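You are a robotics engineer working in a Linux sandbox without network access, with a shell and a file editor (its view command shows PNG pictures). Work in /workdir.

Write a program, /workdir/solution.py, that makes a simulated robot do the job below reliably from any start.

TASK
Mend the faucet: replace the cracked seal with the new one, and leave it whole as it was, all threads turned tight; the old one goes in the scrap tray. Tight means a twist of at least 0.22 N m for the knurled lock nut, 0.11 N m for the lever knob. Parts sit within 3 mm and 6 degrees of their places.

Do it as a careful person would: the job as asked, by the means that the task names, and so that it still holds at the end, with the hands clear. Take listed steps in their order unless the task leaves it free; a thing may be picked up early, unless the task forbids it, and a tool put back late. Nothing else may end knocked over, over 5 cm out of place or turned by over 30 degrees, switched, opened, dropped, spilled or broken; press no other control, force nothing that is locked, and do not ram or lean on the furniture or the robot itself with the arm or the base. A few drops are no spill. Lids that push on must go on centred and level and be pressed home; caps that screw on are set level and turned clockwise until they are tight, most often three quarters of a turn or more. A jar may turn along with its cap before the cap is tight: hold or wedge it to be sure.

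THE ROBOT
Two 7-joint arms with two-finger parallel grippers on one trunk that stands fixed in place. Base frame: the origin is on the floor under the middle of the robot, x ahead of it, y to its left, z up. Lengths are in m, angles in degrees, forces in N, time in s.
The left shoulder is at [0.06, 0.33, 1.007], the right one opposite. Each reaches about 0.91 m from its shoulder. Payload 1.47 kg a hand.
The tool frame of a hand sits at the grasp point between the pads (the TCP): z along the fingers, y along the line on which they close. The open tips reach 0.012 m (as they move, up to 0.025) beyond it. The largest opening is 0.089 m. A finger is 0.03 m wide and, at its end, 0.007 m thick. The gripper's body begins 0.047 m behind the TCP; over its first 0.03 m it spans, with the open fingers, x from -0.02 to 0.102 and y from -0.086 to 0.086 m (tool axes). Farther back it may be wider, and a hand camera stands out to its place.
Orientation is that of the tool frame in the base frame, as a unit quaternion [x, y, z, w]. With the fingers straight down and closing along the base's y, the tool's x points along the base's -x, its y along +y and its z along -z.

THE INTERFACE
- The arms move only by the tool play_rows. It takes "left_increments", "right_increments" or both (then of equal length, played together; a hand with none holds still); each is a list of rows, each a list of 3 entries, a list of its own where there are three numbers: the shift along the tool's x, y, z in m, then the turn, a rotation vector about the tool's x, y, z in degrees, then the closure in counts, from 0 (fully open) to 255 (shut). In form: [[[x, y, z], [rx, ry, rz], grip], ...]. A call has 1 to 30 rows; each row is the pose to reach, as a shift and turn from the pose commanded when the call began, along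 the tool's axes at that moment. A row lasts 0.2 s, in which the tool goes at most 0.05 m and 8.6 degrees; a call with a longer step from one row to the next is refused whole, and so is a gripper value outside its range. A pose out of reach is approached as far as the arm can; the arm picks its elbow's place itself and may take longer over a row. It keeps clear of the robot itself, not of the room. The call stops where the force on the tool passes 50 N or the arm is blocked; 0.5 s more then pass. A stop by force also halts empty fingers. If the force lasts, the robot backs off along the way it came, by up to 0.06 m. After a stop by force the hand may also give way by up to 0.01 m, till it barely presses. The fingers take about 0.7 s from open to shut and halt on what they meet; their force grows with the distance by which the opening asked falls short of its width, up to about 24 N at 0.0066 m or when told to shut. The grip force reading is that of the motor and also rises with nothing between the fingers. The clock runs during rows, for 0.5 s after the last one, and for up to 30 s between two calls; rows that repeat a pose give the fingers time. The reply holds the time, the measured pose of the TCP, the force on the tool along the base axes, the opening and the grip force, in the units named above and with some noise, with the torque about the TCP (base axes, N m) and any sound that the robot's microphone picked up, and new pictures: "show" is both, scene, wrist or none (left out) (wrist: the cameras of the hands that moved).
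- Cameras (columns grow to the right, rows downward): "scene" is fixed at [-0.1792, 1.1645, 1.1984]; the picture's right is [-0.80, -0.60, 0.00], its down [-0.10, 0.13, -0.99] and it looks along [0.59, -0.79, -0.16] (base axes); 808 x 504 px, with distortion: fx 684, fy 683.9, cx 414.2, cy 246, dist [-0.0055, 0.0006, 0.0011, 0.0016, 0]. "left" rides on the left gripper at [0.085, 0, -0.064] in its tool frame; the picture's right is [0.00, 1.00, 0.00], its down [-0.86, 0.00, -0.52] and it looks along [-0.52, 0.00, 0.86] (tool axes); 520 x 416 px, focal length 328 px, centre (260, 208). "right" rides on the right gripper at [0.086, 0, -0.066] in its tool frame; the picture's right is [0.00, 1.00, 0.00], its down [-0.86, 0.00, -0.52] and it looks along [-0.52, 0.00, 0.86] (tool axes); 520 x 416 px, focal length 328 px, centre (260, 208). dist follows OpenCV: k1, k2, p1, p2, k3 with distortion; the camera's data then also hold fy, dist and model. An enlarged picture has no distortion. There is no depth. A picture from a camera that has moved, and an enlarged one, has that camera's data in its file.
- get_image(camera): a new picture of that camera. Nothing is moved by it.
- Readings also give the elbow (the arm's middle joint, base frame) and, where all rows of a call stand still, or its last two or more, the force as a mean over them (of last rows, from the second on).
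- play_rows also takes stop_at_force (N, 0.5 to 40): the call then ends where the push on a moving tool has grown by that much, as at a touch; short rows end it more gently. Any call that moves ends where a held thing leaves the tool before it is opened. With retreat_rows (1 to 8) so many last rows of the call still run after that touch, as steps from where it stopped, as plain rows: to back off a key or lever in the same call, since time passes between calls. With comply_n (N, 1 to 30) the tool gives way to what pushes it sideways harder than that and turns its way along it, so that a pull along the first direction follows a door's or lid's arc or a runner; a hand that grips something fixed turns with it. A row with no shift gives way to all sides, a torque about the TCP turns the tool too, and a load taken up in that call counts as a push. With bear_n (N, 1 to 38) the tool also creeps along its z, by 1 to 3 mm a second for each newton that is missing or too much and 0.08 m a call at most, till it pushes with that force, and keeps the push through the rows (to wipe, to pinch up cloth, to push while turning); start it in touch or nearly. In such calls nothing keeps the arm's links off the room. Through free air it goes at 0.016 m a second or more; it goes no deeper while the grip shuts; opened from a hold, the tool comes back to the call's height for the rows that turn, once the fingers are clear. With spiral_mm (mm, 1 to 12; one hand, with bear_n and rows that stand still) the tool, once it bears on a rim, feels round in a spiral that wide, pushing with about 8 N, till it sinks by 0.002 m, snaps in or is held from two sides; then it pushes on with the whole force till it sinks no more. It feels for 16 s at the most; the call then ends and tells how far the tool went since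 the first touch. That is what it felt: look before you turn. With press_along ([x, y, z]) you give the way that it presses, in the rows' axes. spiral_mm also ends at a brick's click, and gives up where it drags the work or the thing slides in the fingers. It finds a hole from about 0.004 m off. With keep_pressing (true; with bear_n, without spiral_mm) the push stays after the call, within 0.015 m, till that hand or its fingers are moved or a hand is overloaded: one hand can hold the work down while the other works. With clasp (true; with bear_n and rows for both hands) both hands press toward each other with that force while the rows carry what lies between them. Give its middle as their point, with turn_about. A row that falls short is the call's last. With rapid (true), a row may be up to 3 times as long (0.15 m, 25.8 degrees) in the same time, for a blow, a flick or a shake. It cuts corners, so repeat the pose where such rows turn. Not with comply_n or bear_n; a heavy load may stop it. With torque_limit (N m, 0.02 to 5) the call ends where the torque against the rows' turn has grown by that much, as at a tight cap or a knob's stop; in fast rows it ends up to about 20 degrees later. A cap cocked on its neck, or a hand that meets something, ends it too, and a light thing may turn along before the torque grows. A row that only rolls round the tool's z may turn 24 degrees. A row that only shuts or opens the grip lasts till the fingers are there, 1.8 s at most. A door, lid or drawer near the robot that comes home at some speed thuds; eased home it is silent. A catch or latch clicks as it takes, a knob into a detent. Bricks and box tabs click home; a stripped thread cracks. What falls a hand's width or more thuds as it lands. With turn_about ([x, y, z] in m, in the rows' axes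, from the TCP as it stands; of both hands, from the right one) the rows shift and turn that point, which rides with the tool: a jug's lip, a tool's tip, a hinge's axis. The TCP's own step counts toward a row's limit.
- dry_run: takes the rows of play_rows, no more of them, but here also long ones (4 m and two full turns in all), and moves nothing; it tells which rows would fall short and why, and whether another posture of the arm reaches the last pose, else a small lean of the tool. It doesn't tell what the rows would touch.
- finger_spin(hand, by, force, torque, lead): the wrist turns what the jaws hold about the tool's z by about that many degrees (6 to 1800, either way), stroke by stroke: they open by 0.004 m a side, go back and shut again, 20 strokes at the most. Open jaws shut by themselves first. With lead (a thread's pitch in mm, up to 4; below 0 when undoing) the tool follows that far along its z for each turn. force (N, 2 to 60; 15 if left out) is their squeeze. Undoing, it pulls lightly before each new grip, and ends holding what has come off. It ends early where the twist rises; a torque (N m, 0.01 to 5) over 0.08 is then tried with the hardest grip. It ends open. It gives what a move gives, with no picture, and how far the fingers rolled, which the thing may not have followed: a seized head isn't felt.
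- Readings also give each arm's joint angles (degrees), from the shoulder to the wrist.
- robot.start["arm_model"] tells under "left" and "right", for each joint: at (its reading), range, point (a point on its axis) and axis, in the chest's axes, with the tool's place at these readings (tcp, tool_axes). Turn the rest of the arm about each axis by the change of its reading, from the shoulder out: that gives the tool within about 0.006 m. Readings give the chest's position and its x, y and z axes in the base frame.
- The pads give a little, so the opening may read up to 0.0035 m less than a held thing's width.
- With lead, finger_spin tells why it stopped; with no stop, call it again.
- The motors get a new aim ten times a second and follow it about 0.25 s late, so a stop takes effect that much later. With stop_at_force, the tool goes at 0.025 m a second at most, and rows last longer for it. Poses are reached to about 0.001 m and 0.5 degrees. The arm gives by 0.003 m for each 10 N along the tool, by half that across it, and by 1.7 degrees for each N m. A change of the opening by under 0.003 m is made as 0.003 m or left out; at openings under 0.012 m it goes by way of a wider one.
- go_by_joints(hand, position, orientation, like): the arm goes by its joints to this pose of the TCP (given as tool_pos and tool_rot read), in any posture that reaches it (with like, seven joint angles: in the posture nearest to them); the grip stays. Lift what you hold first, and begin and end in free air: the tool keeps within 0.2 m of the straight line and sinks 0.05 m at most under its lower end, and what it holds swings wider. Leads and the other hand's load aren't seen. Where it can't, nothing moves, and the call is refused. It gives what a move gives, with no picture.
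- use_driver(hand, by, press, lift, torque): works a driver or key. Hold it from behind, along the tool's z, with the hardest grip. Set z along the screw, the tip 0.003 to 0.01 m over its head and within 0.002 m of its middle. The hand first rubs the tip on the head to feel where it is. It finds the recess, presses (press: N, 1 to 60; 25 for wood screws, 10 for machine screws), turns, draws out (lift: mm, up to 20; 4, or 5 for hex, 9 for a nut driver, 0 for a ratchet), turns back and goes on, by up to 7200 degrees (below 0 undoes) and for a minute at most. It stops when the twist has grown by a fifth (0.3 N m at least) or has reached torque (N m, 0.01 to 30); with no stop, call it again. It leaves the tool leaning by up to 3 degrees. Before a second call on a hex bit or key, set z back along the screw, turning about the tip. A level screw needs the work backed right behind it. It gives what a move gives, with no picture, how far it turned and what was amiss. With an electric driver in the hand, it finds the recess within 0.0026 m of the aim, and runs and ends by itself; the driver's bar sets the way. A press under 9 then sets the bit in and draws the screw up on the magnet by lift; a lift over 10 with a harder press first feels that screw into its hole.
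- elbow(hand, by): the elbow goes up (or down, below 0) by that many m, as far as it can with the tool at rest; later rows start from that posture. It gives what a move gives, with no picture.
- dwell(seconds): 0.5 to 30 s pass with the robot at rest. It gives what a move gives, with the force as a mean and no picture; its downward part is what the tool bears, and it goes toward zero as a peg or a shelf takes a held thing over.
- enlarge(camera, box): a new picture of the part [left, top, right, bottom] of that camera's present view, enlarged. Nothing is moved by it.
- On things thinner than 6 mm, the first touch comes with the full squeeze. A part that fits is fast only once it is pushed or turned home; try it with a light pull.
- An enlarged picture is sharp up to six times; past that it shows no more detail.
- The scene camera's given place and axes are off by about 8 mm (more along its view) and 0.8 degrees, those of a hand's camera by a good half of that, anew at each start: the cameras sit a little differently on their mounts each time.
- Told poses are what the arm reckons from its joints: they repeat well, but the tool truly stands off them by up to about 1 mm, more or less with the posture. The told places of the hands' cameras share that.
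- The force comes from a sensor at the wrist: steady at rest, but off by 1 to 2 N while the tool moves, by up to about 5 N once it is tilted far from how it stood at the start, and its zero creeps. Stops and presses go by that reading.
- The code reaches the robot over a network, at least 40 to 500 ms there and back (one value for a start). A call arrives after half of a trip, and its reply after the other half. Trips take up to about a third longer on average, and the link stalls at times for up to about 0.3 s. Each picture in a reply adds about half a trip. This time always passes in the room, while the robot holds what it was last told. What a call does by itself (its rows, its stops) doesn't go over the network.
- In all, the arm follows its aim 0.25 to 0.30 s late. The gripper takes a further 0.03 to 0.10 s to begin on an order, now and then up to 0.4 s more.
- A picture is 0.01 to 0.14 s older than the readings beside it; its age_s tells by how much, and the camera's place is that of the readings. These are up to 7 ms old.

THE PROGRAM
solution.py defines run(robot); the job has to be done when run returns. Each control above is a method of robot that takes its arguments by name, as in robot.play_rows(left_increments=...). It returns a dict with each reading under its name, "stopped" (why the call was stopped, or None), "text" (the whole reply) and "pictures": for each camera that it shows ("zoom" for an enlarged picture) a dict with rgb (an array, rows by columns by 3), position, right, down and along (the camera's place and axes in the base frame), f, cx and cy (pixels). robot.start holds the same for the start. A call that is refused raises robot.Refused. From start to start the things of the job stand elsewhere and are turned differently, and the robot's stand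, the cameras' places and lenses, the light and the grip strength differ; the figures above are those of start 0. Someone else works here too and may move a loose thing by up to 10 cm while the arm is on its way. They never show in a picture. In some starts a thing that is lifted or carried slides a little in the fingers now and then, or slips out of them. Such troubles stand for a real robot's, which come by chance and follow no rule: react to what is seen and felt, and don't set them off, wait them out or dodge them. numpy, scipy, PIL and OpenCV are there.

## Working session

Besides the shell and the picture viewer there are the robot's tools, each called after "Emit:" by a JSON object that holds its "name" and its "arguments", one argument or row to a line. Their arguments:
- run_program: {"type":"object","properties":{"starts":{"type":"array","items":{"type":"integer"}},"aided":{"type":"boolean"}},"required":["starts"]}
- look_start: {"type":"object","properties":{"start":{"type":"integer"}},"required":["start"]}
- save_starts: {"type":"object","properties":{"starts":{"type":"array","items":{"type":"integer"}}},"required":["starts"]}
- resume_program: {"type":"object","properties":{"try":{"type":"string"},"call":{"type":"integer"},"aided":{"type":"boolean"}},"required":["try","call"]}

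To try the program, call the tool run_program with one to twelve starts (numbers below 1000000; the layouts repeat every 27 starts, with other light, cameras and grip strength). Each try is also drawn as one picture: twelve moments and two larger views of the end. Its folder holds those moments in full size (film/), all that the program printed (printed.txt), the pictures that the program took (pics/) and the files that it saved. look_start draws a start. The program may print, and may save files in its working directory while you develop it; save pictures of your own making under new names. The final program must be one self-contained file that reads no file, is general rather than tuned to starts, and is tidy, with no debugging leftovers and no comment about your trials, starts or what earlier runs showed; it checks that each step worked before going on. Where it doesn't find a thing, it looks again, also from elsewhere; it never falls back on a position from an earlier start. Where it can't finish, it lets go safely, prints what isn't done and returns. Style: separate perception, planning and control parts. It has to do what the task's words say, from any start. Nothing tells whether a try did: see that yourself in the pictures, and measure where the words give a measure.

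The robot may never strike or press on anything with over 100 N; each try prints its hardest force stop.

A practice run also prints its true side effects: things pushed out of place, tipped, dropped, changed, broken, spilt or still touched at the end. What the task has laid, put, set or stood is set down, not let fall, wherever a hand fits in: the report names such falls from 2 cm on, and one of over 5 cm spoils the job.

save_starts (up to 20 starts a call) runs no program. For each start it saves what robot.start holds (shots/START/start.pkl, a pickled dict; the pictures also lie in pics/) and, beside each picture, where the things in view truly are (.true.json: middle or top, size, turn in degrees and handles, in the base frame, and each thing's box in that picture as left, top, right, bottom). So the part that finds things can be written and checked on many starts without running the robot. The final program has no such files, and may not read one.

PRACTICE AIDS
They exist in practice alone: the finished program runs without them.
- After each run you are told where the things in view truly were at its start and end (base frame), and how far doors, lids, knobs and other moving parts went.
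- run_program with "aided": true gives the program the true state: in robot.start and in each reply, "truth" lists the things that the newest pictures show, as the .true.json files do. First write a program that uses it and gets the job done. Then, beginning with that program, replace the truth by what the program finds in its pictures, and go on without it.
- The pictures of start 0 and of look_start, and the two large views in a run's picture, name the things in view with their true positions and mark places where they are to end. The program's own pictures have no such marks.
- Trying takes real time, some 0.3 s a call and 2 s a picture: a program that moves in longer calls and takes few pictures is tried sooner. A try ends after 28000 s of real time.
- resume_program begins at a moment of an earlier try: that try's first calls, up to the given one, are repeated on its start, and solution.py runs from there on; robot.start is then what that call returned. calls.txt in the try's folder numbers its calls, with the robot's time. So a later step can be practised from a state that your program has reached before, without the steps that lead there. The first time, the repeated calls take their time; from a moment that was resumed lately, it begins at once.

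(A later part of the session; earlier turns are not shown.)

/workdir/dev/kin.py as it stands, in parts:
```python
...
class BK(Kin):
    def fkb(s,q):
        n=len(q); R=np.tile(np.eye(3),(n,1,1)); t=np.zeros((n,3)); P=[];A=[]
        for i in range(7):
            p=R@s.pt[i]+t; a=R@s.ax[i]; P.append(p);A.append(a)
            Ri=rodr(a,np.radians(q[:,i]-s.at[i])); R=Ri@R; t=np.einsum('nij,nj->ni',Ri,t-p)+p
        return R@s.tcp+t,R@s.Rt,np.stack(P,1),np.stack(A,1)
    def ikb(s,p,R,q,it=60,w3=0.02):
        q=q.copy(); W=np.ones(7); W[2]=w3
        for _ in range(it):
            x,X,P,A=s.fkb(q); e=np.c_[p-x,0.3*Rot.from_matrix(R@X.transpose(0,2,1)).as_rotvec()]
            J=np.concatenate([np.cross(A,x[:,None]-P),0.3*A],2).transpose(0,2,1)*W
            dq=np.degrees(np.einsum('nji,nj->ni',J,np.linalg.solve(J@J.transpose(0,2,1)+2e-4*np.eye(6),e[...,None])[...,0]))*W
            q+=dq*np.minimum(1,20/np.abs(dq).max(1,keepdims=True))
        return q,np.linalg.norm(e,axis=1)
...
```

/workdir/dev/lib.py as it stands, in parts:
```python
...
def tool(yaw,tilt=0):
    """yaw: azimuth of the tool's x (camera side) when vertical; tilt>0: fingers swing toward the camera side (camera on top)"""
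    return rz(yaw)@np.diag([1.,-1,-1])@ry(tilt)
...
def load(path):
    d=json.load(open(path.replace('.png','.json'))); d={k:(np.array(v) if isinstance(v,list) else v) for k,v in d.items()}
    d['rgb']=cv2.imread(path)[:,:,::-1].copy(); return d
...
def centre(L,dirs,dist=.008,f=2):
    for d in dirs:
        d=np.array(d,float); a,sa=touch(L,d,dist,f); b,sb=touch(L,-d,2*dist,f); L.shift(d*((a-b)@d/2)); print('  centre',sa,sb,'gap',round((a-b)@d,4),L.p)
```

```bash
mkdir -p /workdir/dev/src; cd /workdir/dev; cat > src/a_base.py <<'E'
"""Mend the faucet: strip it, swap the cracked seal for the new one, build it up again.

Parts of this file: geometry, shapes of the things, perception, planning, control, the job.
Lengths are in m, angles in degrees, forces in N.
"""
from dataclasses import dataclass, field

import cv2
import numpy as np
from scipy import ndimage
from scipy.optimize import least_squares
from scipy.spatial.transform import Rotation


class Failure(Exception):
    """A step cannot be completed."""


# =============================================================================
# Geometry
# =============================================================================

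UP = np.array([0.0, 0.0, 1.0])
FULL_OPENING = 0.0888
PAD_HALF_WIDTH = 0.015


def unit(vectors):
    vectors = np.asarray(vectors, float)
    return vectors / np.maximum(np.linalg.norm(vectors, axis=-1, keepdims=True), 1e-12)


def wrap(angle, period=360.0):
    return (angle + period / 2) % period - period / 2


def heading(angle):
    """Level unit vector(s) with the given azimuth."""
    angle = np.radians(angle)
    return np.stack([np.cos(angle), np.sin(angle), np.zeros_like(angle)], -1)


def azimuth(vector):
    return float(np.degrees(np.arctan2(vector[1], vector[0])))


def span(a, b):
    """Level distance between two points."""
    return float(np.hypot(a[0] - b[0], a[1] - b[1]))


def at_height(point, z):
    return np.array([point[0], point[1], z], float)


def turn(axis, angle):
    return Rotation.from_euler(axis, angle, degrees=True).as_matrix()


def tool_axes(yaw, tilt=0.0, roll=0.0):
    """Tool orientation: the camera side faces `yaw`, the fingers swing toward it by `tilt`."""
    return turn("z", yaw) @ turn("x", roll) @ np.diag([1.0, -1.0, -1.0]) @ turn("y", tilt)


def tool_angles(axes):
    """Yaw, tilt and roll of a tool orientation."""
    yaw = azimuth(axes[:, 1]) + 90
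    roll = -np.degrees(np.arcsin(np.clip(axes[2, 1], -1, 1)))
    rest = tool_axes(yaw, 0, roll).T @ axes
    return np.array([wrap(yaw), np.degrees(np.arctan2(rest[0, 2], rest[0, 0])), roll])


def tip_reach(opening):
    """How far the fingertips reach beyond the TCP at this opening."""
    return np.sqrt(0.055 ** 2 - (opening / 2 - 0.0089) ** 2) - 0.03004


class Pose:
    """A place and an orientation; `a * b` is b given in the frame a."""

    def __init__(self, origin=(0, 0, 0), axes=None):
        self.origin = np.array(origin, float)
        self.axes = np.eye(3) if axes is None else np.array(axes, float)

    def __mul__(self, other):
        return Pose(self.origin + self.axes @ other.origin, self.axes @ other.axes)

    def inverse(self):
        return Pose(-self.axes.T @ self.origin, self.axes.T)

    def to_world(self, points):
        return np.asarray(points, float) @ self.axes.T + self.origin

    def to_local(self, points):
        return (np.asarray(points, float) - self.origin) @ self.axes

    def shifted(self, shift):
        return Pose(self.origin + shift, self.axes)

    def nudged(self, twist):
        """Shifted by twist[:3] and turned about its own origin by the rotation vector twist[3:]."""
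        rotation = Rotation.from_rotvec(twist[3:], degrees=True).as_matrix()
        return Pose(self.origin + twist[:3], rotation @ self.axes)

    @property
    def yaw(self):
        return azimuth(self.axes[:, 0])

    @property
    def lean(self):
        return float(np.degrees(np.arccos(np.clip(self.axes[2, 2], -1, 1))))


def upright(origin, yaw=0.0):
    return Pose(origin, turn("z", yaw))


def tool_pose(origin, yaw, tilt=0.0):
    return Pose(origin, tool_axes(yaw, tilt))


E
cat > build.py <<'E'
"""build.py [final] [job file]: concatenates src/*.py into ../solution.py (with the dev harness unless 'final')."""
import sys,glob,re
final='final' in sys.argv
extra=[a for a in sys.argv[1:] if a.endswith('.py')]
txt=''.join(open(f).read() for f in sorted(glob.glob('/workdir/dev/src/*.py')))
open('/workdir/dev/main.py','w').write(txt+'\n\ndef trace(*a): pass\n')
if final:
    txt='\n'.join(l for l in txt.split('\n') if not l.lstrip().startswith('trace(')).rstrip('\n')+'\n'
else:
    txt+='\n'+''.join(open(f).read() for f in extra)+open('/workdir/dev/harness.py').read()
open('/workdir/solution.py','w').write(txt)
compile(txt,'solution.py','exec'); print('lines',txt.count('\n'))
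E
cat > harness.py <<'E'

# ---------------- dev harness ----------------
import pickle as _pickle, traceback as _tb, time as _time
np.set_printoptions(precision=4,suppress=True,linewidth=200,legacy='1.25')
_S={'n':0,'t':0,'seen':{},'log':[],'extra':{}}
def _fmt(x):
    if isinstance(x,Pose): return f'<{x.origin.round(4)} yaw {x.yaw:.1f} lean {x.lean:.1f}>'
    if isinstance(x,(float,np.floating)): return f'{x:.4g}'
    return str(x)
def trace(*a): print(f"[{_S['n']} {_S['t']:.0f}s]",*[_fmt(x) for x in a])
class _Rec:
    def __init__(s,r): s._r=r; s.start=r.start; s.Refused=r.Refused; s._note('start',{},r.start)
    def _note(s,name,k,r):
        _S['t']=r.get('t',_S['t'])
        _S['log'].append((name,k,{a:({c:{x:y for x,y in p.items() if x!='rgb'} for c,p in b.items()} if a=='pictures' else b) for a,b in r.items() if a!='text' or name=='finger_spin'}))
        for t in r.get('truth') or []:
            v=np.array([*t.get('centre',t.get('top')),t.get('yaw',0)/1000*(t['name'] in('swivel spout','faucet lever')),t.get('tilt',0)/1000]); o=_S['seen'].get(t['name'])
            if r.get('pictures') and (o is None or np.abs(v-o).max()>.0005):
                _S['seen'][t['name']]=v; print(f"      TRUE {t['name']} {v[:3]} yaw {t.get('yaw')} tilt {t.get('tilt')}")
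        if r.get('stopped') and 'push' not in r['stopped'] and 'touch' not in r['stopped']: print(f"      STOP[{_S['n']}] {r['stopped'][:150]}")
        if 'heard' in r.get('text',''): print('      SOUND',[l for l in r['text'].split('\n') if 'heard' in l])
    def __getattr__(s,name):
        f=getattr(s._r,name)
        def call(**k):
            r=f(**k); _S['n']+=1; s._note(name,k,r); return r
        return call
_run=run
def run(robot):
    t0=_time.time()
    try: _run(_Rec(robot))
    except Exception: print(_tb.format_exc())
    _pickle.dump(_S,open('log.pkl','wb')); print('calls',_S['n'],'pics',sum(bool(l[2].get('pictures')) for l in _S['log']),'sim',_S['t'],'real',round(_time.time()-t0),'cpu',round(_time.process_time()))
E
cat > t_kin.py <<'E'
from kin import *
d=pickle.load(open('/workdir/shots/0/start.pkl','rb'))
for side,sg in(('left',1),('right',-1)):
    m=d['arm_model'][side]; print(side,np.array(m['point']).round(3).tolist(),np.array(m['axis']).round(2).tolist())
    K=BK(m)
    for pos,az,th in [([.6,.33*sg,1.],0,0),([.6,.33*sg,1.],60,0),([.6,0,1.],0,0),([.55,.2*sg,1.15],-14*sg,31),([.55,.2*sg,1.15],30,31),([.55,.2*sg,1.15],90,31),([.35,.45*sg,1.1],0,0)]:
        q,e=K.ikb(np.array([pos]),np.array([tool(az,th)]),np.array([[0,30,0,100,0,60,0.]]),w3=.02); print(pos,az,th,q.round(0),e.round(4),K.fkb(q)[2][0,3].round(2))
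E
python3 t_kin.py; grep -h -o "stop .*" ../runs/*/printed.txt | sed 's/[0-9.]\+/N/g' | sort | uniq -c | sort -rn | head
```

```text
left [[0.06, 0.33, 0.0], [0.06, 0.33, 0.0], [-0.05, 0.496, 0.216], [-0.01, 0.481, 0.247], [0.271, 0.353, 0.414], [0.271, 0.353, 0.414], [0.338, 0.316, 0.317]] [[0.0, 0.0, -1.0], [0.83, 0.55, 0.0], [0.37, -0.57, -0.74], [0.54, 0.78, -0.32], [-0.84, 0.47, -0.28], [0.49, 0.87, 0.0], [-0.0, -0.0, 1.0]]
[0.6, 0.33, 1.0] 0 0 [[ 0. 12.  0. 96.  0. 72. -0.]] [0.] [0.17 0.33 1.28]
[0.6, 0.33, 1.0] 60 0 [[ 0. 12. -0. 96.  0. 72. 60.]] [0.] [0.17 0.33 1.28]
[0.6, 0, 1.0] 0 0 [[31. 34.  0. 65.  0. 81. 31.]] [0.] [0.24 0.22 1.22]
[0.55, 0.2, 1.15] -14 31 [[ 15. -17.   0. 117.  -1.  50.   1.]] [0.] [0.03 0.34 1.3 ]
[0.55, 0.2, 1.15] 30 31 [[ 25.  -9.   0. 106. -27.  67.  62.]] [0.] [0.06 0.33 1.3 ]
[0.55, 0.2, 1.15] 90 31 [[ 29.  19.  -0.  65. -29. 109. 113.]] [0.] [0.19 0.26 1.27]
[0.35, 0.45, 1.1] 0 0 [[-22. -31.  -0. 124.  -0.  87. -22.]] [0.] [-0.04  0.29  1.28]
right [[0.06, -0.33, 0.0], [0.06, -0.33, 0.0], [0.038, -0.352, 0.291], [0.072, -0.313, 0.297], [0.27, -0.083, 0.474], [0.27, -0.083, 0.474], [0.319, -0.026, 0.377]] [[0.0, 0.0, 1.0], [-0.71, 0.71, 0.0], [-0.08, -0.08, 0.99], [-0.75, 0.66, -0.01], [0.62, 0.72, 0.3], [-0.76, 0.65, 0.0], [-0.0, 0.0, -1.0]]
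[0.6, -0.33, 1.0] 0 0 [[-0. 12.  0. 96. -0. 72. -0.]] [0.] [ 0.17 -0.33  1.28]
[0.6, -0.33, 1.0] 60 0 [[ -0.  12.   0.  96.  -0.  72. -60.]] [0.] [ 0.17 -0.33  1.28]
[0.6, 0, 1.0] 0 0 [[31. 34.  0. 65. -0. 81. 31.]] [0.] [ 0.24 -0.22  1.22]
[0.55, -0.2, 1.15] 14 31 [[ 15. -17.   0. 117.  -1.  50.   1.]] [0.] [ 0.03 -0.34  1.3 ]
[0.55, -0.2, 1.15] 30 31 [[ 11. -16.   0. 115.  12.  52. -24.]] [0.] [ 0.03 -0.34  1.3 ]
[0.55, -0.2, 1.15] 90 31 [[  0.   3.   0.  89.  31.  88. -91.]] [0.] [ 0.13 -0.33  1.3 ]
[0.35, -0.45, 1.1] 0 0 [[-22. -31.  -0. 124.  -0.  87. -22.]] [0.] [-0.04 -0.29  1.28]
    157 stop None
     53 stop stopped in row N (left hand): the force on the tool changed by as much as was asked; the commanded pose now lies on the row's line, as far along as the tool got
     12 stop [-N  N -N]
     11 stop [-N  N  N]
      3 stop stopped in row N (left hand): the held thing left the tool; the commanded pose is now the measured one
      3 stop [ N  N -N]
      2 stop [-N  N  N ]
      2 stop [ N   N -N]
      1 stop it has come off its thread and is still held
      1 stop [N N N]
```

```bash
cd /workdir/dev; cat > src/d_planning.py <<'E'
# =============================================================================
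# Planning
# =============================================================================

class Chain:
    """Kinematics of one arm, for many poses at once."""

    def __init__(self, model, chest):
        self.rest = np.array(model["at"], float)
        self.limits = np.array(model["range"], float)
        self.points = chest.to_world(model["point"])
        self.directions = unit(model["axis"]) @ chest.axes.T
        self.tcp = chest.to_world(model["tcp"])
        self.axes = chest.axes @ Rotation.from_matrix(np.array(model["tool_axes"]).T).as_matrix()
        self.shoulder = self.points[0]
        self.sense = np.sign(self.directions[0, 2])

    def forward(self, joints):
        rotation, shift = np.tile(np.eye(3), (len(joints), 1, 1)), np.zeros((len(joints), 3))
        points, directions = [], []
        for i in range(7):
            point, direction = rotation @ self.points[i] + shift, rotation @ self.directions[i]
            step = Rotation.from_rotvec(direction * (joints[:, [i]] - self.rest[i]), degrees=True).as_matrix()
            rotation, shift = step @ rotation, np.einsum("nij,nj->ni", step, shift - point) + point
            points.append(point)
            directions.append(direction)
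        return rotation @ self.tcp + shift, rotation @ self.axes, np.stack(points, 1), np.stack(directions, 1)

    def outward(self, point):
        """Azimuth of a point as seen from the shoulder."""
        return azimuth(point - self.shoulder)

    def unwound(self, pose):
        """The pose's angles, with the yaw counted the way the wrist can turn to it."""
        angles, outward = tool_angles(pose.axes), self.outward(pose.origin)
        angles[0] = outward + wrap(angles[0] - outward)
        return angles

    def solve(self, poses):
        """Elbow-up joint angles for each pose, and how many degrees each keeps from trouble (below 0: no use)."""
        origins, axes = np.array([p.origin for p in poses]), np.array([p.axes for p in poses])
        joints = np.array([[self.sense * self.outward(p.origin), 30, 0, 80, 0, 70,
                            self.sense * (self.outward(p.origin) - self.unwound(p)[0])] for p in poses])
        weights = np.array([1, 1, 0.02, 1, 1, 1, 1])
        for _ in range(40):
            tcp, now, points, directions = self.forward(joints)
            error = np.c_[origins - tcp, 0.3 * Rotation.from_matrix(axes @ now.transpose(0, 2, 1)).as_rotvec()]
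            jacobian = np.concatenate([np.cross(directions, tcp[:, None] - points), 0.3 * directions], 2)
            jacobian = jacobian.transpose(0, 2, 1) * weights
            pull = np.linalg.solve(jacobian @ jacobian.transpose(0, 2, 1) + 2e-4 * np.eye(6), error[..., None])
            step = np.degrees(np.einsum("nji,nj->ni", jacobian, pull[..., 0])) * weights
            joints += step * np.minimum(1, 20 / (np.abs(step).max(1, keepdims=True) + 1e-9))
        margin = np.minimum(joints - self.limits[:, 0], self.limits[:, 1] - joints).min(1) - 15
        margin = np.min([margin, joints[:, 5] - 20, joints[:, 3] - 25], axis=0)
        return joints, np.where(np.linalg.norm(error, axis=1) < 5e-4, margin, -99.0)


E
cat > src/e_control.py <<'E'
# =============================================================================
# Control
# =============================================================================

class Arm:
    """One arm. It keeps track of the commanded pose, so that goals can be given in the base frame."""

    MAX_ROWS = 30

    def __init__(self, robot, side):
        self.robot, self.side = robot, side
        start = robot.start
        chest = Pose(start["chest position"], np.array(start["chest axes"]).T)
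        self.chain = Chain(start["arm_model"][side], chest)
        self.grip = 0
        self._read(start)
        self._resync()
        self.camera = HandCamera(start["pictures"][side], self.pose)

    def _read(self, reply):
        def get(name):
            return reply[f"{self.side}_{name}"]
        self.pose = Pose(get("tool_pos"), Rotation.from_quat(get("tool_rot")).as_matrix())
        self.force, self.torque = np.array(get("force")), np.array(get("torque"))
        self.width, self.joints = get("gripper_width"), np.array(get("joint angles"))
        self.stop_reason = reply["stopped"] or ""
        return reply

    def _resync(self):
        self.aim, self.doubt = self.pose, 1.0

    def _blend(self, distance):
        """Corrects the tracked command by the reading; `doubt` is its variance in units of the reading's."""
        self.doubt += 0.02 + (distance / 0.1) ** 2
        gain = self.doubt / (self.doubt + 1)
        miss = np.r_[self.pose.origin - self.aim.origin,
                     Rotation.from_matrix(self.pose.axes @ self.aim.axes.T).as_rotvec(degrees=True)]
        if np.linalg.norm(miss[:3]) > 0.002 or np.linalg.norm(miss[3:]) > 1.5:
            self._resync()
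        else:
            self.aim, self.doubt = self.aim.nudged(gain * miss), gain

    def play(self, path, free=False, **options):
        """Plays poses as rows. Returns whether the move was stopped. `free`: the hand touches nothing."""
        for first in range(0, len(path), self.MAX_ROWS):
            chunk, home = path[first:first + self.MAX_ROWS], self.aim.inverse()
            rows = [[step.origin.tolist(), Rotation.from_matrix(step.axes).as_rotvec(degrees=True).tolist(), self.grip]
                    for step in (home * pose for pose in chunk)]
            self._read(self.robot.play_rows(**{f"{self.side}_increments": rows}, **options))
            if self.stop_reason:
                self._resync()
                return True
            distance, self.aim = np.linalg.norm(rows[-1][0]), chunk[-1]
            if free:
                self._blend(distance)
        return False

    def _line(self, goal, shares):
        begin, end = self.chain.unwound(self.aim), self.chain.unwound(goal)
        return [Pose(self.aim.origin + share * (goal.origin - self.aim.origin), tool_axes(*(begin + share * (end - begin))))
                for share in shares]

    def _rows_needed(self, goal, step, turn_step):
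        angles = np.abs(self.chain.unwound(goal) - self.chain.unwound(self.aim))
        return max(np.linalg.norm(goal.origin - self.aim.origin) / step, np.linalg.norm(angles) / turn_step, 1)

    def move(self, goal, step=0.04):
        """Goes to the goal through free air, starting and ending gently."""
        for _ in range(12):
            count = int(np.ceil(1.5 * self._rows_needed(goal, step, 8)))
            part = min(1.0, 0.97 * self.MAX_ROWS / count) if count > self.MAX_ROWS else 1.0
            count = min(count, self.MAX_ROWS)
            ramp = np.arange(1, count + 1) / count
            stopped = self.play(self._line(goal, part * ramp ** 2 * (3 - 2 * ramp)), free=True)
            if stopped and "left the tool" not in self.stop_reason:
                raise Failure(f"the arm was stopped on its way ({self.stop_reason})")
            if part == 1 and not stopped and np.linalg.norm(self.aim.origin - goal.origin) < 3e-4:
                return
        raise Failure("the arm does not reach its goal")

    def feel(self, goal, force, step=0.002):
        """Goes slowly toward the goal until the push grows by `force`. Returns whether it was stopped."""
        count = int(np.ceil(self._rows_needed(goal, step, 3)))
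        return self.play(self._line(goal, np.arange(1, count + 1) / count), stop_at_force=force)

    def feel_along(self, shift, force, step=0.002):
        return self.feel(self.aim.shifted(np.array(shift, float)), force, step)

    def rise_to(self, z):
        if self.aim.origin[2] < z - 0.002:
            self.move(Pose(at_height(self.aim.origin, z), self.aim.axes))

    def roll(self, angle, rise=0.0, step=15):
        """Rolls about the tool's z (clockwise from above when it points down) while it rises."""
        count = int(np.ceil(abs(angle) / step))
        return self.play([Pose(self.aim.origin + UP * rise * i / count, self.aim.axes @ turn("z", angle * i / count))
                          for i in range(1, count + 1)])

    def jaws(self, opening):
        self.grip = int(np.clip(round(255 * (1 - opening / FULL_OPENING)), 0, 255))
        self.play([self.aim] * 2)

    def rest(self, seconds=0.5):
        self._read(self.robot.dwell(seconds=seconds))

    def swing_to(self, goal):
        """Goes to the goal by its joints, ending in the elbow-up posture."""
        joints, _ = self.chain.solve([goal])
        self._read(self.robot.go_by_joints(hand=self.side, position=goal.origin.tolist(), like=joints[0].tolist(),
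                                           orientation=Rotation.from_matrix(goal.axes).as_quat().tolist()))
        self._resync()

    def spin(self, angle, lead, torque):
        """Screws on what the jaws hold. Returns how far the fingers rolled."""
        reply = self._read(self.robot.finger_spin(hand=self.side, by=angle, lead=lead * 1000, torque=torque))
        self._resync()
        return abs(reply["fingers rolled"])

    def look(self):
        return self.camera.view(self.robot.get_image(camera=self.side)["pictures"][self.side], self.width)

    def look_at(self, point, radius):
        """An enlarged picture of what lies within `radius` of the point."""
        box = self.camera.box_around(self.pose, point, radius)
        if box is None:
            return self.look()
        return self.camera.view(self.robot.enlarge(camera=self.side, box=box)["pictures"]["zoom"], self.width)


E
cat > src/c_perception.py <<'E'
# =============================================================================
# Perception
# =============================================================================

def camera_pose(picture):
    axes = np.array([picture["right"], picture["down"], picture["along"]], float).T
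    return Pose(picture["position"], Rotation.from_matrix(axes).as_matrix())


class View:
    """One picture with its camera's pose, and the pose and opening of the hand that carries the camera."""

    def __init__(self, picture, pose, tool=None, opening=FULL_OPENING):
        self.pose, self.tool, self.opening = pose, tool, opening
        self.focal = np.array([picture["f"], picture.get("fy", picture["f"])], float)
        self.centre = np.array([picture["cx"], picture["cy"]], float) - 0.5
        rgb = np.asarray(picture["rgb"])
        if picture.get("dist") is not None:
            matrix = np.array([[self.focal[0], 0, self.centre[0]], [0, self.focal[1], self.centre[1]], [0, 0, 1]])
            rgb = cv2.undistort(rgb, matrix, np.array(picture["dist"], float))
        self.rgb = rgb.astype(np.float32)
        self.size = np.array(rgb.shape[1::-1])
        self._slopes = {}

    def project(self, points):
        local = self.pose.to_local(points)
        return self.centre + self.focal * local[..., :2] / np.maximum(local[..., 2:], 1e-3)

    def ray(self, pixel):
        return unit(self.pose.axes @ np.r_[(np.asarray(pixel) - self.centre) / self.focal, 1])

    def on_level(self, pixel, z):
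        ray = self.ray(pixel)
        return self.pose.origin + ray * (z - self.pose.origin[2]) / ray[2]

    def scale(self, point):
        """Pixels per m at the point."""
        return self.focal[0] / max(self.pose.to_local(point)[2], 0.02)

    def shows(self, points, border=2):
        pixels = self.project(points)
        return np.all((pixels >= border) & (pixels < self.size - 1 - border), axis=-1)


class HandCamera:
    """A hand's camera: where it is told to sit on the tool, and where it has been found to sit."""

    def __init__(self, picture, tool):
        self.told_mount = tool.inverse() * camera_pose(picture)
        self.mount = self.told_mount
        self.lens = View(picture, Pose())

    def view(self, picture, opening):
        tool = camera_pose(picture) * self.told_mount.inverse()
        return View(picture, tool * self.mount, tool, opening)

    def box_around(self, tool, point, radius):
        """The part of the picture that shows a ball around the point, or None if that is most of it."""
        local = (tool * self.mount).to_local(point)
        size = self.lens.size
        half = max(self.lens.scale(local) * radius / unit(local)[2], size[1] / 12) * size / size[1]
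        if half[1] > 0.45 * size[1]:
            return None
        middle = np.clip(self.lens.project(local), half, size - half)
        return [int(v) for v in np.round(np.r_[middle - half, middle + half])]

    def tool_for(self, point, distance, yaw, tilt):
        """The tool pose from which the camera looks right at the point."""
        axes = tool_axes(yaw, tilt)
        return Pose(point - axes @ self.mount.to_world([0, 0, distance]), axes)


def speckle_map(view):
    """High where the picture is finely speckled in all directions, as the stone slab is."""
    grey = cv2.GaussianBlur(view.rgb.mean(2), (0, 0), 0.7)
    fine = np.sqrt(np.maximum(cv2.cornerMinEigenVal(grey, 3, 3), 0))
    coarse = cv2.GaussianBlur(grey, (0, 0), 3)
    edges = np.hypot(cv2.Sobel(coarse, -1, 1, 0), cv2.Sobel(coarse, -1, 0, 1)) / 8
    low = ndimage.percentile_filter((fine - 0.85 * edges)[::2, ::2], 15, size=8)
    return cv2.GaussianBlur(cv2.resize(low, tuple(int(v) for v in view.size)), (0, 0), 6)


def slab_pixel(view):
    """The middle of the speckled slab in the picture, or None."""
    speckle = speckle_map(view)
    if speckle.max() < 0.8:
        return None
    rows, columns = np.nonzero(speckle > 0.4 * speckle.max())
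    pixels, peak = np.c_[columns, rows], np.unravel_index(speckle.argmax(), speckle.shape)[::-1]
    return pixels[np.linalg.norm(pixels - peak, axis=1) < 110].mean(0)


def meeting_point(origins, rays):
    """The point nearest to all rays, and its largest distance from one."""
    across = np.eye(3) - np.einsum("ni,nj->nij", rays, rays)
    point = np.linalg.lstsq(across.sum(0), np.einsum("nij,nj->i", across, origins), rcond=None)[0]
    return point, np.linalg.norm(np.einsum("nij,nj->ni", across, point - origins), axis=1).max()


def redness(rgb):
    red, green, blue = np.moveaxis(rgb, -1, 0)
    return np.minimum(2 * (red - green), red + blue - 2 * green) / (red + green + blue + 40)


def red_dot_pixel(view, guess, reach):
    """Where the knob's red dot is in the picture, within `reach` of the guess, or None."""
    scale = view.scale(guess)
    radius = 0.0062 * scale
    shrink = max(1.0, radius / 6)
    red = cv2.resize(redness(cv2.GaussianBlur(view.rgb, (0, 0), 0.5 + shrink / 2)), None, fx=1 / shrink, fy=1 / shrink)
    radius /= shrink
    half = int(2.3 * radius) + 1
    distance = np.hypot(*np.mgrid[-half:half + 1, -half:half + 1])
    core = (distance < 0.75 * radius).astype(np.float32)
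    around = cv2.dilate(cv2.blur(red, (3, 3)), ((distance > 1.8 * radius) & (distance < 2.3 * radius)).astype(np.uint8))
    score = cv2.filter2D(red, -1, core / core.sum()) - np.maximum(around, 0)
    pixels = (np.stack(np.mgrid[:red.shape[0], :red.shape[1]][::-1], -1) + 0.5) * shrink - 0.5
    score[np.linalg.norm(pixels - view.project(guess), axis=-1) > reach * scale] = -1
    best = np.unravel_index(score.argmax(), score.shape)
    trace('dot score', score[best])
    return pixels[best] if score[best] > 0.03 else None


E
cat > job_collect.py <<'E'
def run(robot):
    arms={s:Arm(robot,s) for s in ('left','right')}
    views=[a.camera.view(robot.start['pictures'][s],a.width) for s,a in arms.items()]
    px=[slab_pixel(v) for v in views]
    slab,miss=meeting_point(np.array([v.pose.origin for v in views]),np.array([v.ray(p) for v,p in zip(views,px)]))
    trace('slab',slab,miss)
    L,R=arms['left'],arms['right']
    R.move(Pose([.36,-.45,1.2],R.pose.axes)) if False else R.play([R.aim.shifted(np.array([0,-.03*i,0])) for i in range(1,11)]); trace(R.joints,R.pose)
    out=L.chain.outward(slab)
    L.swing_to(L.camera.tool_for(slab,.45,out,31)); trace(L.joints,L.pose)
    v=L.look(); p=slab_pixel(v); slab=v.on_level(p,slab[2]); trace(slab)
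    dot=slab+UP*.158
    L.move(L.camera.tool_for(dot,.26,out,31)); v=L.look(); p=red_dot_pixel(v,dot,.06); o=[v.pose.origin]; r=[v.ray(p)]; dot=v.on_level(p,dot[2]); trace(dot,L.joints)
    L.move(tool_pose(dot+UP*.14,out,0)); v=L.look(); p=red_dot_pixel(v,dot,.06); o+=[v.pose.origin]; r+=[v.ray(p)]
    dot,miss=meeting_point(np.array(o),np.array(r)); trace(dot,miss)
    for dyaw,off,tilt in [(0,(.0,0,.2),0),(60,(-.06,.09,.12),0),(120,(0,0,.045),0),(0,(0,0,.045),0),(-120,(0,0,.045),0),(-60,(-.06,-.09,.12),0),(-60,(-.04,0,.05),26),(50,(-.04,0,.03),45)]:
        L.move(tool_pose(dot+turn('z',out+dyaw)@off,out+dyaw,tilt)); v=L.look_at(dot,.03); p=red_dot_pixel(v,dot,.015); trace(dyaw,off,L.joints,p)
    L.move(tool_pose(dot+UP*.07,out,0)); L.jaws(0); L.move(tool_pose(dot+UP*.04,out,0)); L.feel_along(-UP*.03,2,.001); trace('touch',L.pose.origin,L.pose.origin[2]-tip_reach(0),L.force,L.width)
    L.move(tool_pose(dot+UP*.07,out,0)); L.jaws(1)
    L.move(L.camera.tool_for(dot,.26,out,31)); L.look_at(dot,.06)
    for d in [(-.08,-.17),(-.08,.17)]:
        L.move(L.camera.tool_for(dot+[*d,0],.28,out,31)); L.look(); trace(L.joints)
E
python3 build.py job_collect.py
```

```text
lines 485
```

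Emit:
{"name": "run_program", "arguments": {
  "starts": [6,3,7],
  "aided": true
}}

```text
start 6: the program ran to its end; ended at 29 s after 20 calls; force stops 0; side effects: none; picture: runs/036_start6/film.png
truly, at the start (base frame, m): new seal middle [0.603, 0.048, 0.744], turned -57.0 degrees; swivel spout middle [0.641, 0.238, 0.868], turned -70.0 degrees; blue top seal middle [0.67, 0.16, 0.871], turned -90.0 degrees; glide ring middle [0.67, 0.16, 0.88], turned -90.0 degrees; dome cover middle [0.67, 0.16, 0.905], turned -90.0 degrees; faucet lever middle [0.67, 0.129, 0.923], turned -90.0 degrees; knurled lock nut middle [0.67, 0.16, 0.891], turned -90.0 degrees; lever knob middle [0.67, 0.16, 0.943], turned -90.0 degrees; cracked seal middle [0.67, 0.16, 0.812], turned -90.0 degrees; scrap tray top [0.612, -0.07, 0.743], turned -13.0 degrees
truly, at the end (base frame, m): new seal middle [0.603, 0.048, 0.744], turned -57.0 degrees; swivel spout middle [0.641, 0.238, 0.868], turned -70.0 degrees; blue top seal middle [0.67, 0.16, 0.871], turned -90.0 degrees; glide ring middle [0.67, 0.16, 0.88], turned -90.0 degrees; dome cover middle [0.67, 0.16, 0.905], turned -90.0 degrees; faucet lever middle [0.67, 0.129, 0.923], turned -90.0 degrees; knurled lock nut middle [0.67, 0.16, 0.891], turned -90.0 degrees; lever knob middle [0.67, 0.16, 0.943], turned -90.0 degrees; cracked seal middle [0.67, 0.16, 0.812], turned -90.0 degrees; scrap tray top [0.612, -0.07, 0.743], turned -13.0 degrees; faucet leaflet middle [0.922, -0.03, 0.873], turned -93.0 degrees; scrap tray middle [0.612, -0.07, 0.754], turned -13.0 degrees; leg socket middle [0.51, -0.347, 0.762], turned 0.0 degrees
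      TRUE new seal [0.603 0.048 0.744] yaw -57.0 tilt 0
      TRUE swivel spout [0.641 0.238 0.868] yaw -70.0 tilt 0
      TRUE blue top seal [0.67  0.16  0.871] yaw -90.0 tilt 0
      TRUE glide ring [0.67 0.16 0.88] yaw -90.0 tilt 0
      TRUE dome cover [0.67  0.16  0.905] yaw -90.0 tilt 0
      TRUE faucet lever [0.67  0.129 0.923] yaw -90.0 tilt 0
      TRUE knurled lock nut [0.67  0.16  0.891] yaw -90.0 tilt 0
      TRUE lever knob [0.67  0.16  0.943] yaw -90.0 tilt 0
      TRUE cracked seal [0.67  0.16  0.812] yaw -90.0 tilt 0
      TRUE scrap tray [ 0.612 -0.07   0.743] yaw -13.0 tilt None
[0 0s] slab [0.654  0.1581 0.7807] 0.003735
[1 3s] [  40.3  -32.1  -32.4  103.7  -16.9  103.6 -172.2] <[ 0.3786 -0.3958  1.1841] yaw -179.9 lean 179.8>
[2 7s] [ 18.8  -3.4  -2.6 106.4  -0.2  45.9   0.2] <[0.6163 0.1698 1.1291] yaw -16.0 lean 148.9>
      TRUE leg socket [ 0.51  -0.347  0.762] yaw 0.0 tilt 0
[3 7s] [0.6648 0.1441 0.7807]
      TRUE scrap tray [ 0.612 -0.07   0.754] yaw -13.0 tilt 0
      TRUE faucet leaflet [ 0.922 -0.03   0.873] yaw -93.0 tilt 0
[6 10s] dot score 0.3191
[6 10s] [0.6721 0.1575 0.9387] [ 19.2  -0.2  -1.9 108.   -0.9  41.2   1.6]
      TRUE scrap tray [ 0.612 -0.07   0.743] yaw -13.0 tilt None
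      TRUE scrap tray [ 0.612 -0.07   0.754] yaw -13.0 tilt 0
[8 13s] dot score 0.2879
[8 13s] [0.6716 0.1563 0.955 ] 0.0004555
Traceback (most recent call last):
  File "solution.py", line 483, in run
    try: _run(_Rec(robot))
         ~~~~^^^^^^^^^^^^^
  File "solution.py", line 448, in run
    L.move(tool_pose(dot+turn('z',out+dyaw)@off,out+dyaw,tilt)); v=L.look_at(dot,.03); p=red_dot_pixel(v,dot,.015); trace(dyaw,off,L.joints,p)
    ~~~~~~^^^^^^^^^^^^^^^^^^^^^^^^^^^^^^^^^^^^^^^^^^^^^^^^^^^^^
  File "solution.py", line 380, in move
    raise Failure("the arm does not reach its goal")
<run_path>.Failure: the arm does not reach its goal

calls 20 pics 4 sim 28.3 real 19 cpu 1

start 3: the program ran to its end; ended at 22 s after 20 calls; force stops 0; side effects: none; picture: runs/036_start3/film.png
truly, at the start (base frame, m): new seal middle [0.676, -0.149, 0.744], turned 161.0 degrees; swivel spout middle [0.568, 0.127, 0.868], turned -25.0 degrees; blue top seal middle [0.643, 0.092, 0.871], turned -45.0 degrees; glide ring middle [0.643, 0.092, 0.88], turned -45.0 degrees; dome cover middle [0.643, 0.092, 0.905], turned -45.0 degrees; faucet lever middle [0.666, 0.07, 0.923], turned -45.0 degrees; knurled lock nut middle [0.643, 0.092, 0.891], turned -45.0 degrees; lever knob middle [0.643, 0.092, 0.943], turned -45.0 degrees; cracked seal middle [0.643, 0.092, 0.812], turned -45.0 degrees; scrap tray top [0.766, -0.036, 0.743], turned 162.0 degrees
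truly, at the end (base frame, m): new seal middle [0.676, -0.149, 0.744], turned 161.0 degrees; swivel spout middle [0.568, 0.127, 0.868], turned -25.0 degrees; blue top seal middle [0.643, 0.092, 0.871], turned -45.0 degrees; glide ring middle [0.643, 0.092, 0.88], turned -45.0 degrees; dome cover middle [0.643, 0.092, 0.905], turned -45.0 degrees; faucet lever middle [0.666, 0.07, 0.923], turned -45.0 degrees; knurled lock nut middle [0.643, 0.092, 0.891], turned -45.0 degrees; lever knob middle [0.643, 0.092, 0.943], turned -45.0 degrees; cracked seal middle [0.643, 0.092, 0.812], turned -45.0 degrees; scrap tray top [0.766, -0.036, 0.743], turned 162.0 degrees; scrap tray middle [0.766, -0.036, 0.754], turned 162.0 degrees; faucet leaflet middle [0.952, 0.139, 0.873], turned -45.0 degrees
      TRUE new seal [ 0.676 -0.149  0.744] yaw 161.0 tilt 0
      TRUE swivel spout [0.568 0.127 0.868] yaw -25.0 tilt 0
      TRUE blue top seal [0.643 0.092 0.871] yaw -45.0 tilt 0
      TRUE glide ring [0.643 0.092 0.88 ] yaw -45.0 tilt 0
      TRUE dome cover [0.643 0.092 0.905] yaw -45.0 tilt 0
      TRUE faucet lever [0.666 0.07  0.923] yaw -45.0 tilt 0
      TRUE knurled lock nut [0.643 0.092 0.891] yaw -45.0 tilt 0
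      TRUE lever knob [0.643 0.092 0.943] yaw -45.0 tilt 0
      TRUE cracked seal [0.643 0.092 0.812] yaw -45.0 tilt 0
      TRUE scrap tray [ 0.766 -0.036  0.743] yaw 162.0 tilt None
[0 0s] slab [0.6334 0.0888 0.7882] 0.001216
[1 3s] [  59.9  -51.7  -42.2  106.6  -34.5  112.3 -164.1] <[ 0.3537 -0.4666  1.1614] yaw -180.0 lean 179.7>
[2 6s] [ 27.6  -2.2  -4.7 103.8  -0.2  47.5  -0.1] <[0.5987 0.1037 1.136 ] yaw -23.2 lean 149.1>
      TRUE scrap tray [ 0.766 -0.036  0.754] yaw 162.0 tilt 0
[3 6s] [0.6446 0.094  0.7882]
      TRUE scrap tray [ 0.766 -0.036  0.743] yaw 162.0 tilt None
      TRUE scrap tray [ 0.766 -0.036  0.754] yaw 162.0 tilt 0
      TRUE faucet leaflet [0.952 0.139 0.873] yaw -45.0 tilt 0
[6 9s] dot score 0.3343
[6 9s] [0.6434 0.0966 0.9462] [ 27.   -0.7  -5.2 107.5   0.9  42.1  -1.3]
      TRUE scrap tray [ 0.766 -0.036  0.743] yaw 162.0 tilt None
      TRUE scrap tray [ 0.766 -0.036  0.754] yaw 162.0 tilt 0
[8 11s] dot score 0.3021
[8 11s] [0.6433 0.0962 0.9547] 0.000327
Traceback (most recent call last):
  File "solution.py", line 483, in run
    try: _run(_Rec(robot))
         ~~~~^^^^^^^^^^^^^
  File "solution.py", line 448, in run
    L.move(tool_pose(dot+turn('z',out+dyaw)@off,out+dyaw,tilt)); v=L.look_at(dot,.03); p=red_dot_pixel(v,dot,.015); trace(dyaw,off,L.joints,p)
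    ~~~~~~^^^^^^^^^^^^^^^^^^^^^^^^^^^^^^^^^^^^^^^^^^^^^^^^^^^^^
  File "solution.py", line 380, in move
    raise Failure("the arm does not reach its goal")
<run_path>.Failure: the arm does not reach its goal

calls 20 pics 4 sim 21.6 real 15 cpu 1

start 7: the program ran to its end; ended at 21 s after 18 calls; force stops 0; side effects: none; picture: runs/036_start7/film.png
truly, at the start (base frame, m): new seal middle [0.607, 0.193, 0.744], turned -171.0 degrees; swivel spout middle [0.641, 0.138, 0.868], turned -70.0 degrees; blue top seal middle [0.67, 0.06, 0.871], turned -90.0 degrees; glide ring middle [0.67, 0.06, 0.88], turned -90.0 degrees; dome cover middle [0.67, 0.06, 0.905], turned -90.0 degrees; faucet lever middle [0.67, 0.029, 0.923], turned -90.0 degrees; knurled lock nut middle [0.67, 0.06, 0.891], turned -90.0 degrees; lever knob middle [0.67, 0.06, 0.943], turned -90.0 degrees; cracked seal middle [0.67, 0.06, 0.812], turned -90.0 degrees; scrap tray top [0.645, -0.225, 0.743], turned -90.0 degrees
truly, at the end (base frame, m): new seal middle [0.607, 0.193, 0.744], turned -171.0 degrees; swivel spout middle [0.641, 0.138, 0.868], turned -70.0 degrees; blue top seal middle [0.67, 0.06, 0.871], turned -90.0 degrees; glide ring middle [0.67, 0.06, 0.88], turned -90.0 degrees; dome cover middle [0.67, 0.06, 0.905], turned -90.0 degrees; faucet lever middle [0.67, 0.029, 0.923], turned -90.0 degrees; knurled lock nut middle [0.67, 0.06, 0.891], turned -90.0 degrees; lever knob middle [0.67, 0.06, 0.943], turned -90.0 degrees; cracked seal middle [0.67, 0.06, 0.812], turned -90.0 degrees; scrap tray top [0.645, -0.225, 0.743], turned -90.0 degrees; scrap tray middle [0.645, -0.225, 0.754], turned -90.0 degrees; faucet leaflet middle [0.951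, -0.165, 0.873], turned -88.0 degrees
      TRUE new seal [0.607 0.193 0.744] yaw -171.0 tilt 0
      TRUE swivel spout [0.641 0.138 0.868] yaw -70.0 tilt 0
      TRUE blue top seal [0.67  0.06  0.871] yaw -90.0 tilt 0
      TRUE glide ring [0.67 0.06 0.88] yaw -90.0 tilt 0
      TRUE dome cover [0.67  0.06  0.905] yaw -90.0 tilt 0
      TRUE faucet lever [0.67  0.029 0.923] yaw -90.0 tilt 0
      TRUE knurled lock nut [0.67  0.06  0.891] yaw -90.0 tilt 0
      TRUE lever knob [0.67  0.06  0.943] yaw -90.0 tilt 0
      TRUE cracked seal [0.67  0.06  0.812] yaw -90.0 tilt 0
      TRUE scrap tray [ 0.645 -0.225  0.743] yaw -90.0 tilt None
[0 0s] slab [0.6497 0.0548 0.7892] 0.003316
[1 3s] [  69.9  -45.7  -42.1   87.9  -35.1  123.7 -163.8] <[ 0.3557 -0.4647  1.2358] yaw -179.9 lean 179.8>
[2 6s] [28.9  3.3 -4.  97.2  0.3 48.4 -0.1] <[0.6151 0.0705 1.1382] yaw -24.9 lean 148.9>
[3 6s] [0.6603 0.05   0.7892]
[6 9s] dot score 0.3317
[6 9s] [0.669  0.0565 0.9472] [28.7  5.6 -3.8 99.7  0.6 43.6 -0.3]
Traceback (most recent call last):
  File "solution.py", line 483, in run
    try: _run(_Rec(robot))
         ~~~~^^^^^^^^^^^^^
  File "solution.py", line 445, in run
    L.move(tool_pose(dot+UP*.14,out,0)); v=L.look(); p=red_dot_pixel(v,dot,.06); o+=[v.pose.origin]; r+=[v.ray(p)]
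    ~~~~~~^^^^^^^^^^^^^^^^^^^^^^^^^^^^^
  File "solution.py", line 380, in move
    raise Failure("the arm does not reach its goal")
<run_path>.Failure: the arm does not reach its goal

calls 18 pics 3 sim 20.5 real 14 cpu 1
```

```bash
cd /workdir/dev; python3 - <<'E'
import re
s=open('harness.py').read()
s=s.replace("def trace(*a): print(","_F=open('trace.txt','w',buffering=1)\ndef _p(*a): print(*a,file=_F)\ndef trace(*a): _p(")
s=s.replace('print(f"      TRUE','_p(f"      TRUE').replace('print(f"      STOP','_p(f"      STOP').replace("print('      SOUND'","_p('      SOUND'")
s=s.replace("for t in r.get('truth') or []:\n","for t in r.get('truth') or []:\n            if t['name']=='scrap tray' and 'top' in t or not any(w in t['name'] for w in ('seal','spout','glide','dome','lever','nut','tray','leaflet')): continue\n")
s=s.replace("print(_tb.format_exc())","print(_tb.format_exc()[-700:]); _p(_tb.format_exc())")
open('harness.py','w').write(s)
E
cat > t_reach.py <<'E'
from main import *
import pickle
class Rb: start=pickle.load(open('/workdir/shots/0/start.pkl','rb'))
L=Arm(Rb,'left'); r=np.arange(.4,.95,.005)
for tilt,dy in [(0,0),(10,0),(20,0),(30,0),(40,0),(50,0),(50,30),(26,-70),(26,-100),(65,60)]:
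    o=[]
    for z in (.76,.85,.95,1.0,1.05,1.1,1.15):
        q,m=L.chain.solve([tool_pose([.06+x,.33,z],dy,tilt) for x in r]); ok=r[m>0]; ok2=r[m>-25]
        o.append(f'{ok.max():.3f}/{ok2.max():.3f}' if len(ok) else '   -   ')
    print(tilt,dy,o)
E
python3 t_reach.py; python3 - <<'E'
import pickle
S=pickle.load(open('/workdir/runs/036_start7/log.pkl','rb'))
for n,k,r in S['log'][6:10]: print(n,r.get('left_tool_pos'),r.get('left_joint angles'),r.get('stopped'))
E
```

```text
0 0 ['0.720/0.725', '0.715/0.715', '0.695/0.695', '0.675/0.675', '0.655/0.655', '0.625/0.625', '0.590/0.595']
10 0 ['0.765/0.765', '0.760/0.760', '0.740/0.740', '0.725/0.725', '0.705/0.705', '0.680/0.680', '0.645/0.645']
20 0 ['0.800/0.800', '0.800/0.800', '0.785/0.785', '0.770/0.770', '0.750/0.755', '0.730/0.730', '0.700/0.700']
30 0 ['0.830/0.830', '0.835/0.835', '0.825/0.825', '0.815/0.815', '0.795/0.800', '0.775/0.780', '0.750/0.750']
40 0 ['0.855/0.855', '0.865/0.865', '0.855/0.860', '0.850/0.850', '0.835/0.835', '0.820/0.820', '0.800/0.800']
50 0 ['   -   ', '   -   ', '0.880/0.885', '0.875/0.880', '0.870/0.870', '0.855/0.855', '0.835/0.835']
50 30 ['0.850/0.850', '0.860/0.860', '0.860/0.860', '0.855/0.855', '0.845/0.845', '0.830/0.830', '0.810/0.810']
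26 -70 ['0.750/0.750', '0.750/0.750', '0.730/0.730', '0.715/0.720', '0.700/0.700', '0.675/0.675', '0.645/0.645']
26 -100 ['0.695/0.695', '0.690/0.690', '0.670/0.670', '0.655/0.655', '0.635/0.635', '0.610/0.610', '0.575/0.575']
65 60 ['0.785/0.790', '0.800/0.800', '0.800/0.805', '0.800/0.800', '0.790/0.790', '0.775/0.780', '0.760/0.760']
get_image None None None
play_rows [0.6619, 0.058, 1.0895] [24.2, 47.0, 0.2, 28.7, -0.1, 99.2, -0.7] None
play_rows [0.6608, 0.0588, 1.0886] [24.1, 47.4, 0.2, 28.0, 0.1, 99.9, -0.8] None
play_rows [0.6604, 0.0586, 1.0884] [24.1, 46.5, 0.2, 29.7, 0.1, 99.1, -0.8] None
```

```bash
cd /workdir/dev; cat > job_collect.py <<'E'
def run(robot):
    arms={s:Arm(robot,s) for s in ('left','right')}
    views=[a.camera.view(robot.start['pictures'][s],a.width) for s,a in arms.items()]
    px=[slab_pixel(v) for v in views]
    slab,miss=meeting_point(np.array([v.pose.origin for v in views]),np.array([v.ray(p) for v,p in zip(views,px)]))
    trace('slab',slab,miss)
    L,R=arms['left'],arms['right']
    R.swing_to(tool_pose([.42,-.58,1.12],-35)); trace(R.joints,R.pose)
    out=L.chain.outward(slab)
    L.swing_to(L.camera.tool_for(slab,.45,out,31)); trace(L.joints,L.pose)
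    v=L.look(); p=slab_pixel(v); slab=v.on_level(p,slab[2]); trace(slab)
    dot=slab+UP*.158; o=[];r=[]
    for dyaw,tilt,side in [(0,31,(0,.09,0)),(0,20,(-.03,-.09,0))]:
        L.move(L.camera.tool_for(dot+turn('z',out)@side,.24,out+dyaw,tilt)); v=L.look_at(dot,.05); p=red_dot_pixel(v,dot,.04); o+=[v.pose.origin]; r+=[v.ray(p)]; trace(L.joints)
    dot,miss=meeting_point(np.array(o),np.array(r)); trace(dot,miss)
    for dyaw,off,tilt in [(135,(0,0,.04),0),(45,(0,0,.015),0),(-45,(0,0,.04),0),(-135,(0,0,.015),0),(-60,(-.04,0,.05),26),(50,(-.04,0,.03),45)]:
        L.move(tool_pose(dot+turn('z',out+dyaw)@off,out+dyaw,tilt)); v=L.look_at(dot,.025); p=red_dot_pixel(v,dot,.015); trace(dyaw,off,L.joints,p)
        o+=[v.pose.origin]; r+=[v.ray(p)]
        if dyaw==-135: L.rise_to(dot[2]+.04)
    dot,miss=meeting_point(np.array(o[2:6]),np.array(r[2:6])); trace(dot,miss)
    L.move(tool_pose(dot+UP*.045,out,0)); L.jaws(0); L.feel_along(-UP*.04,2,.001); trace('touch',L.pose.origin,L.pose.origin[2]-tip_reach(0),L.force,L.width)
    L.move(tool_pose(dot+UP*.045,out,0)); L.jaws(1)
    L.move(L.camera.tool_for(dot,.26,out,31)); L.look(); L.look_at(dot,.06)
    for d in [(-.08,-.17),(-.03,.15)]:
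        L.move(L.camera.tool_for(dot+[*d,0],.28,out,31)); L.look(); trace(L.joints)
E
python3 build.py job_collect.py
```

```text
lines 491
```

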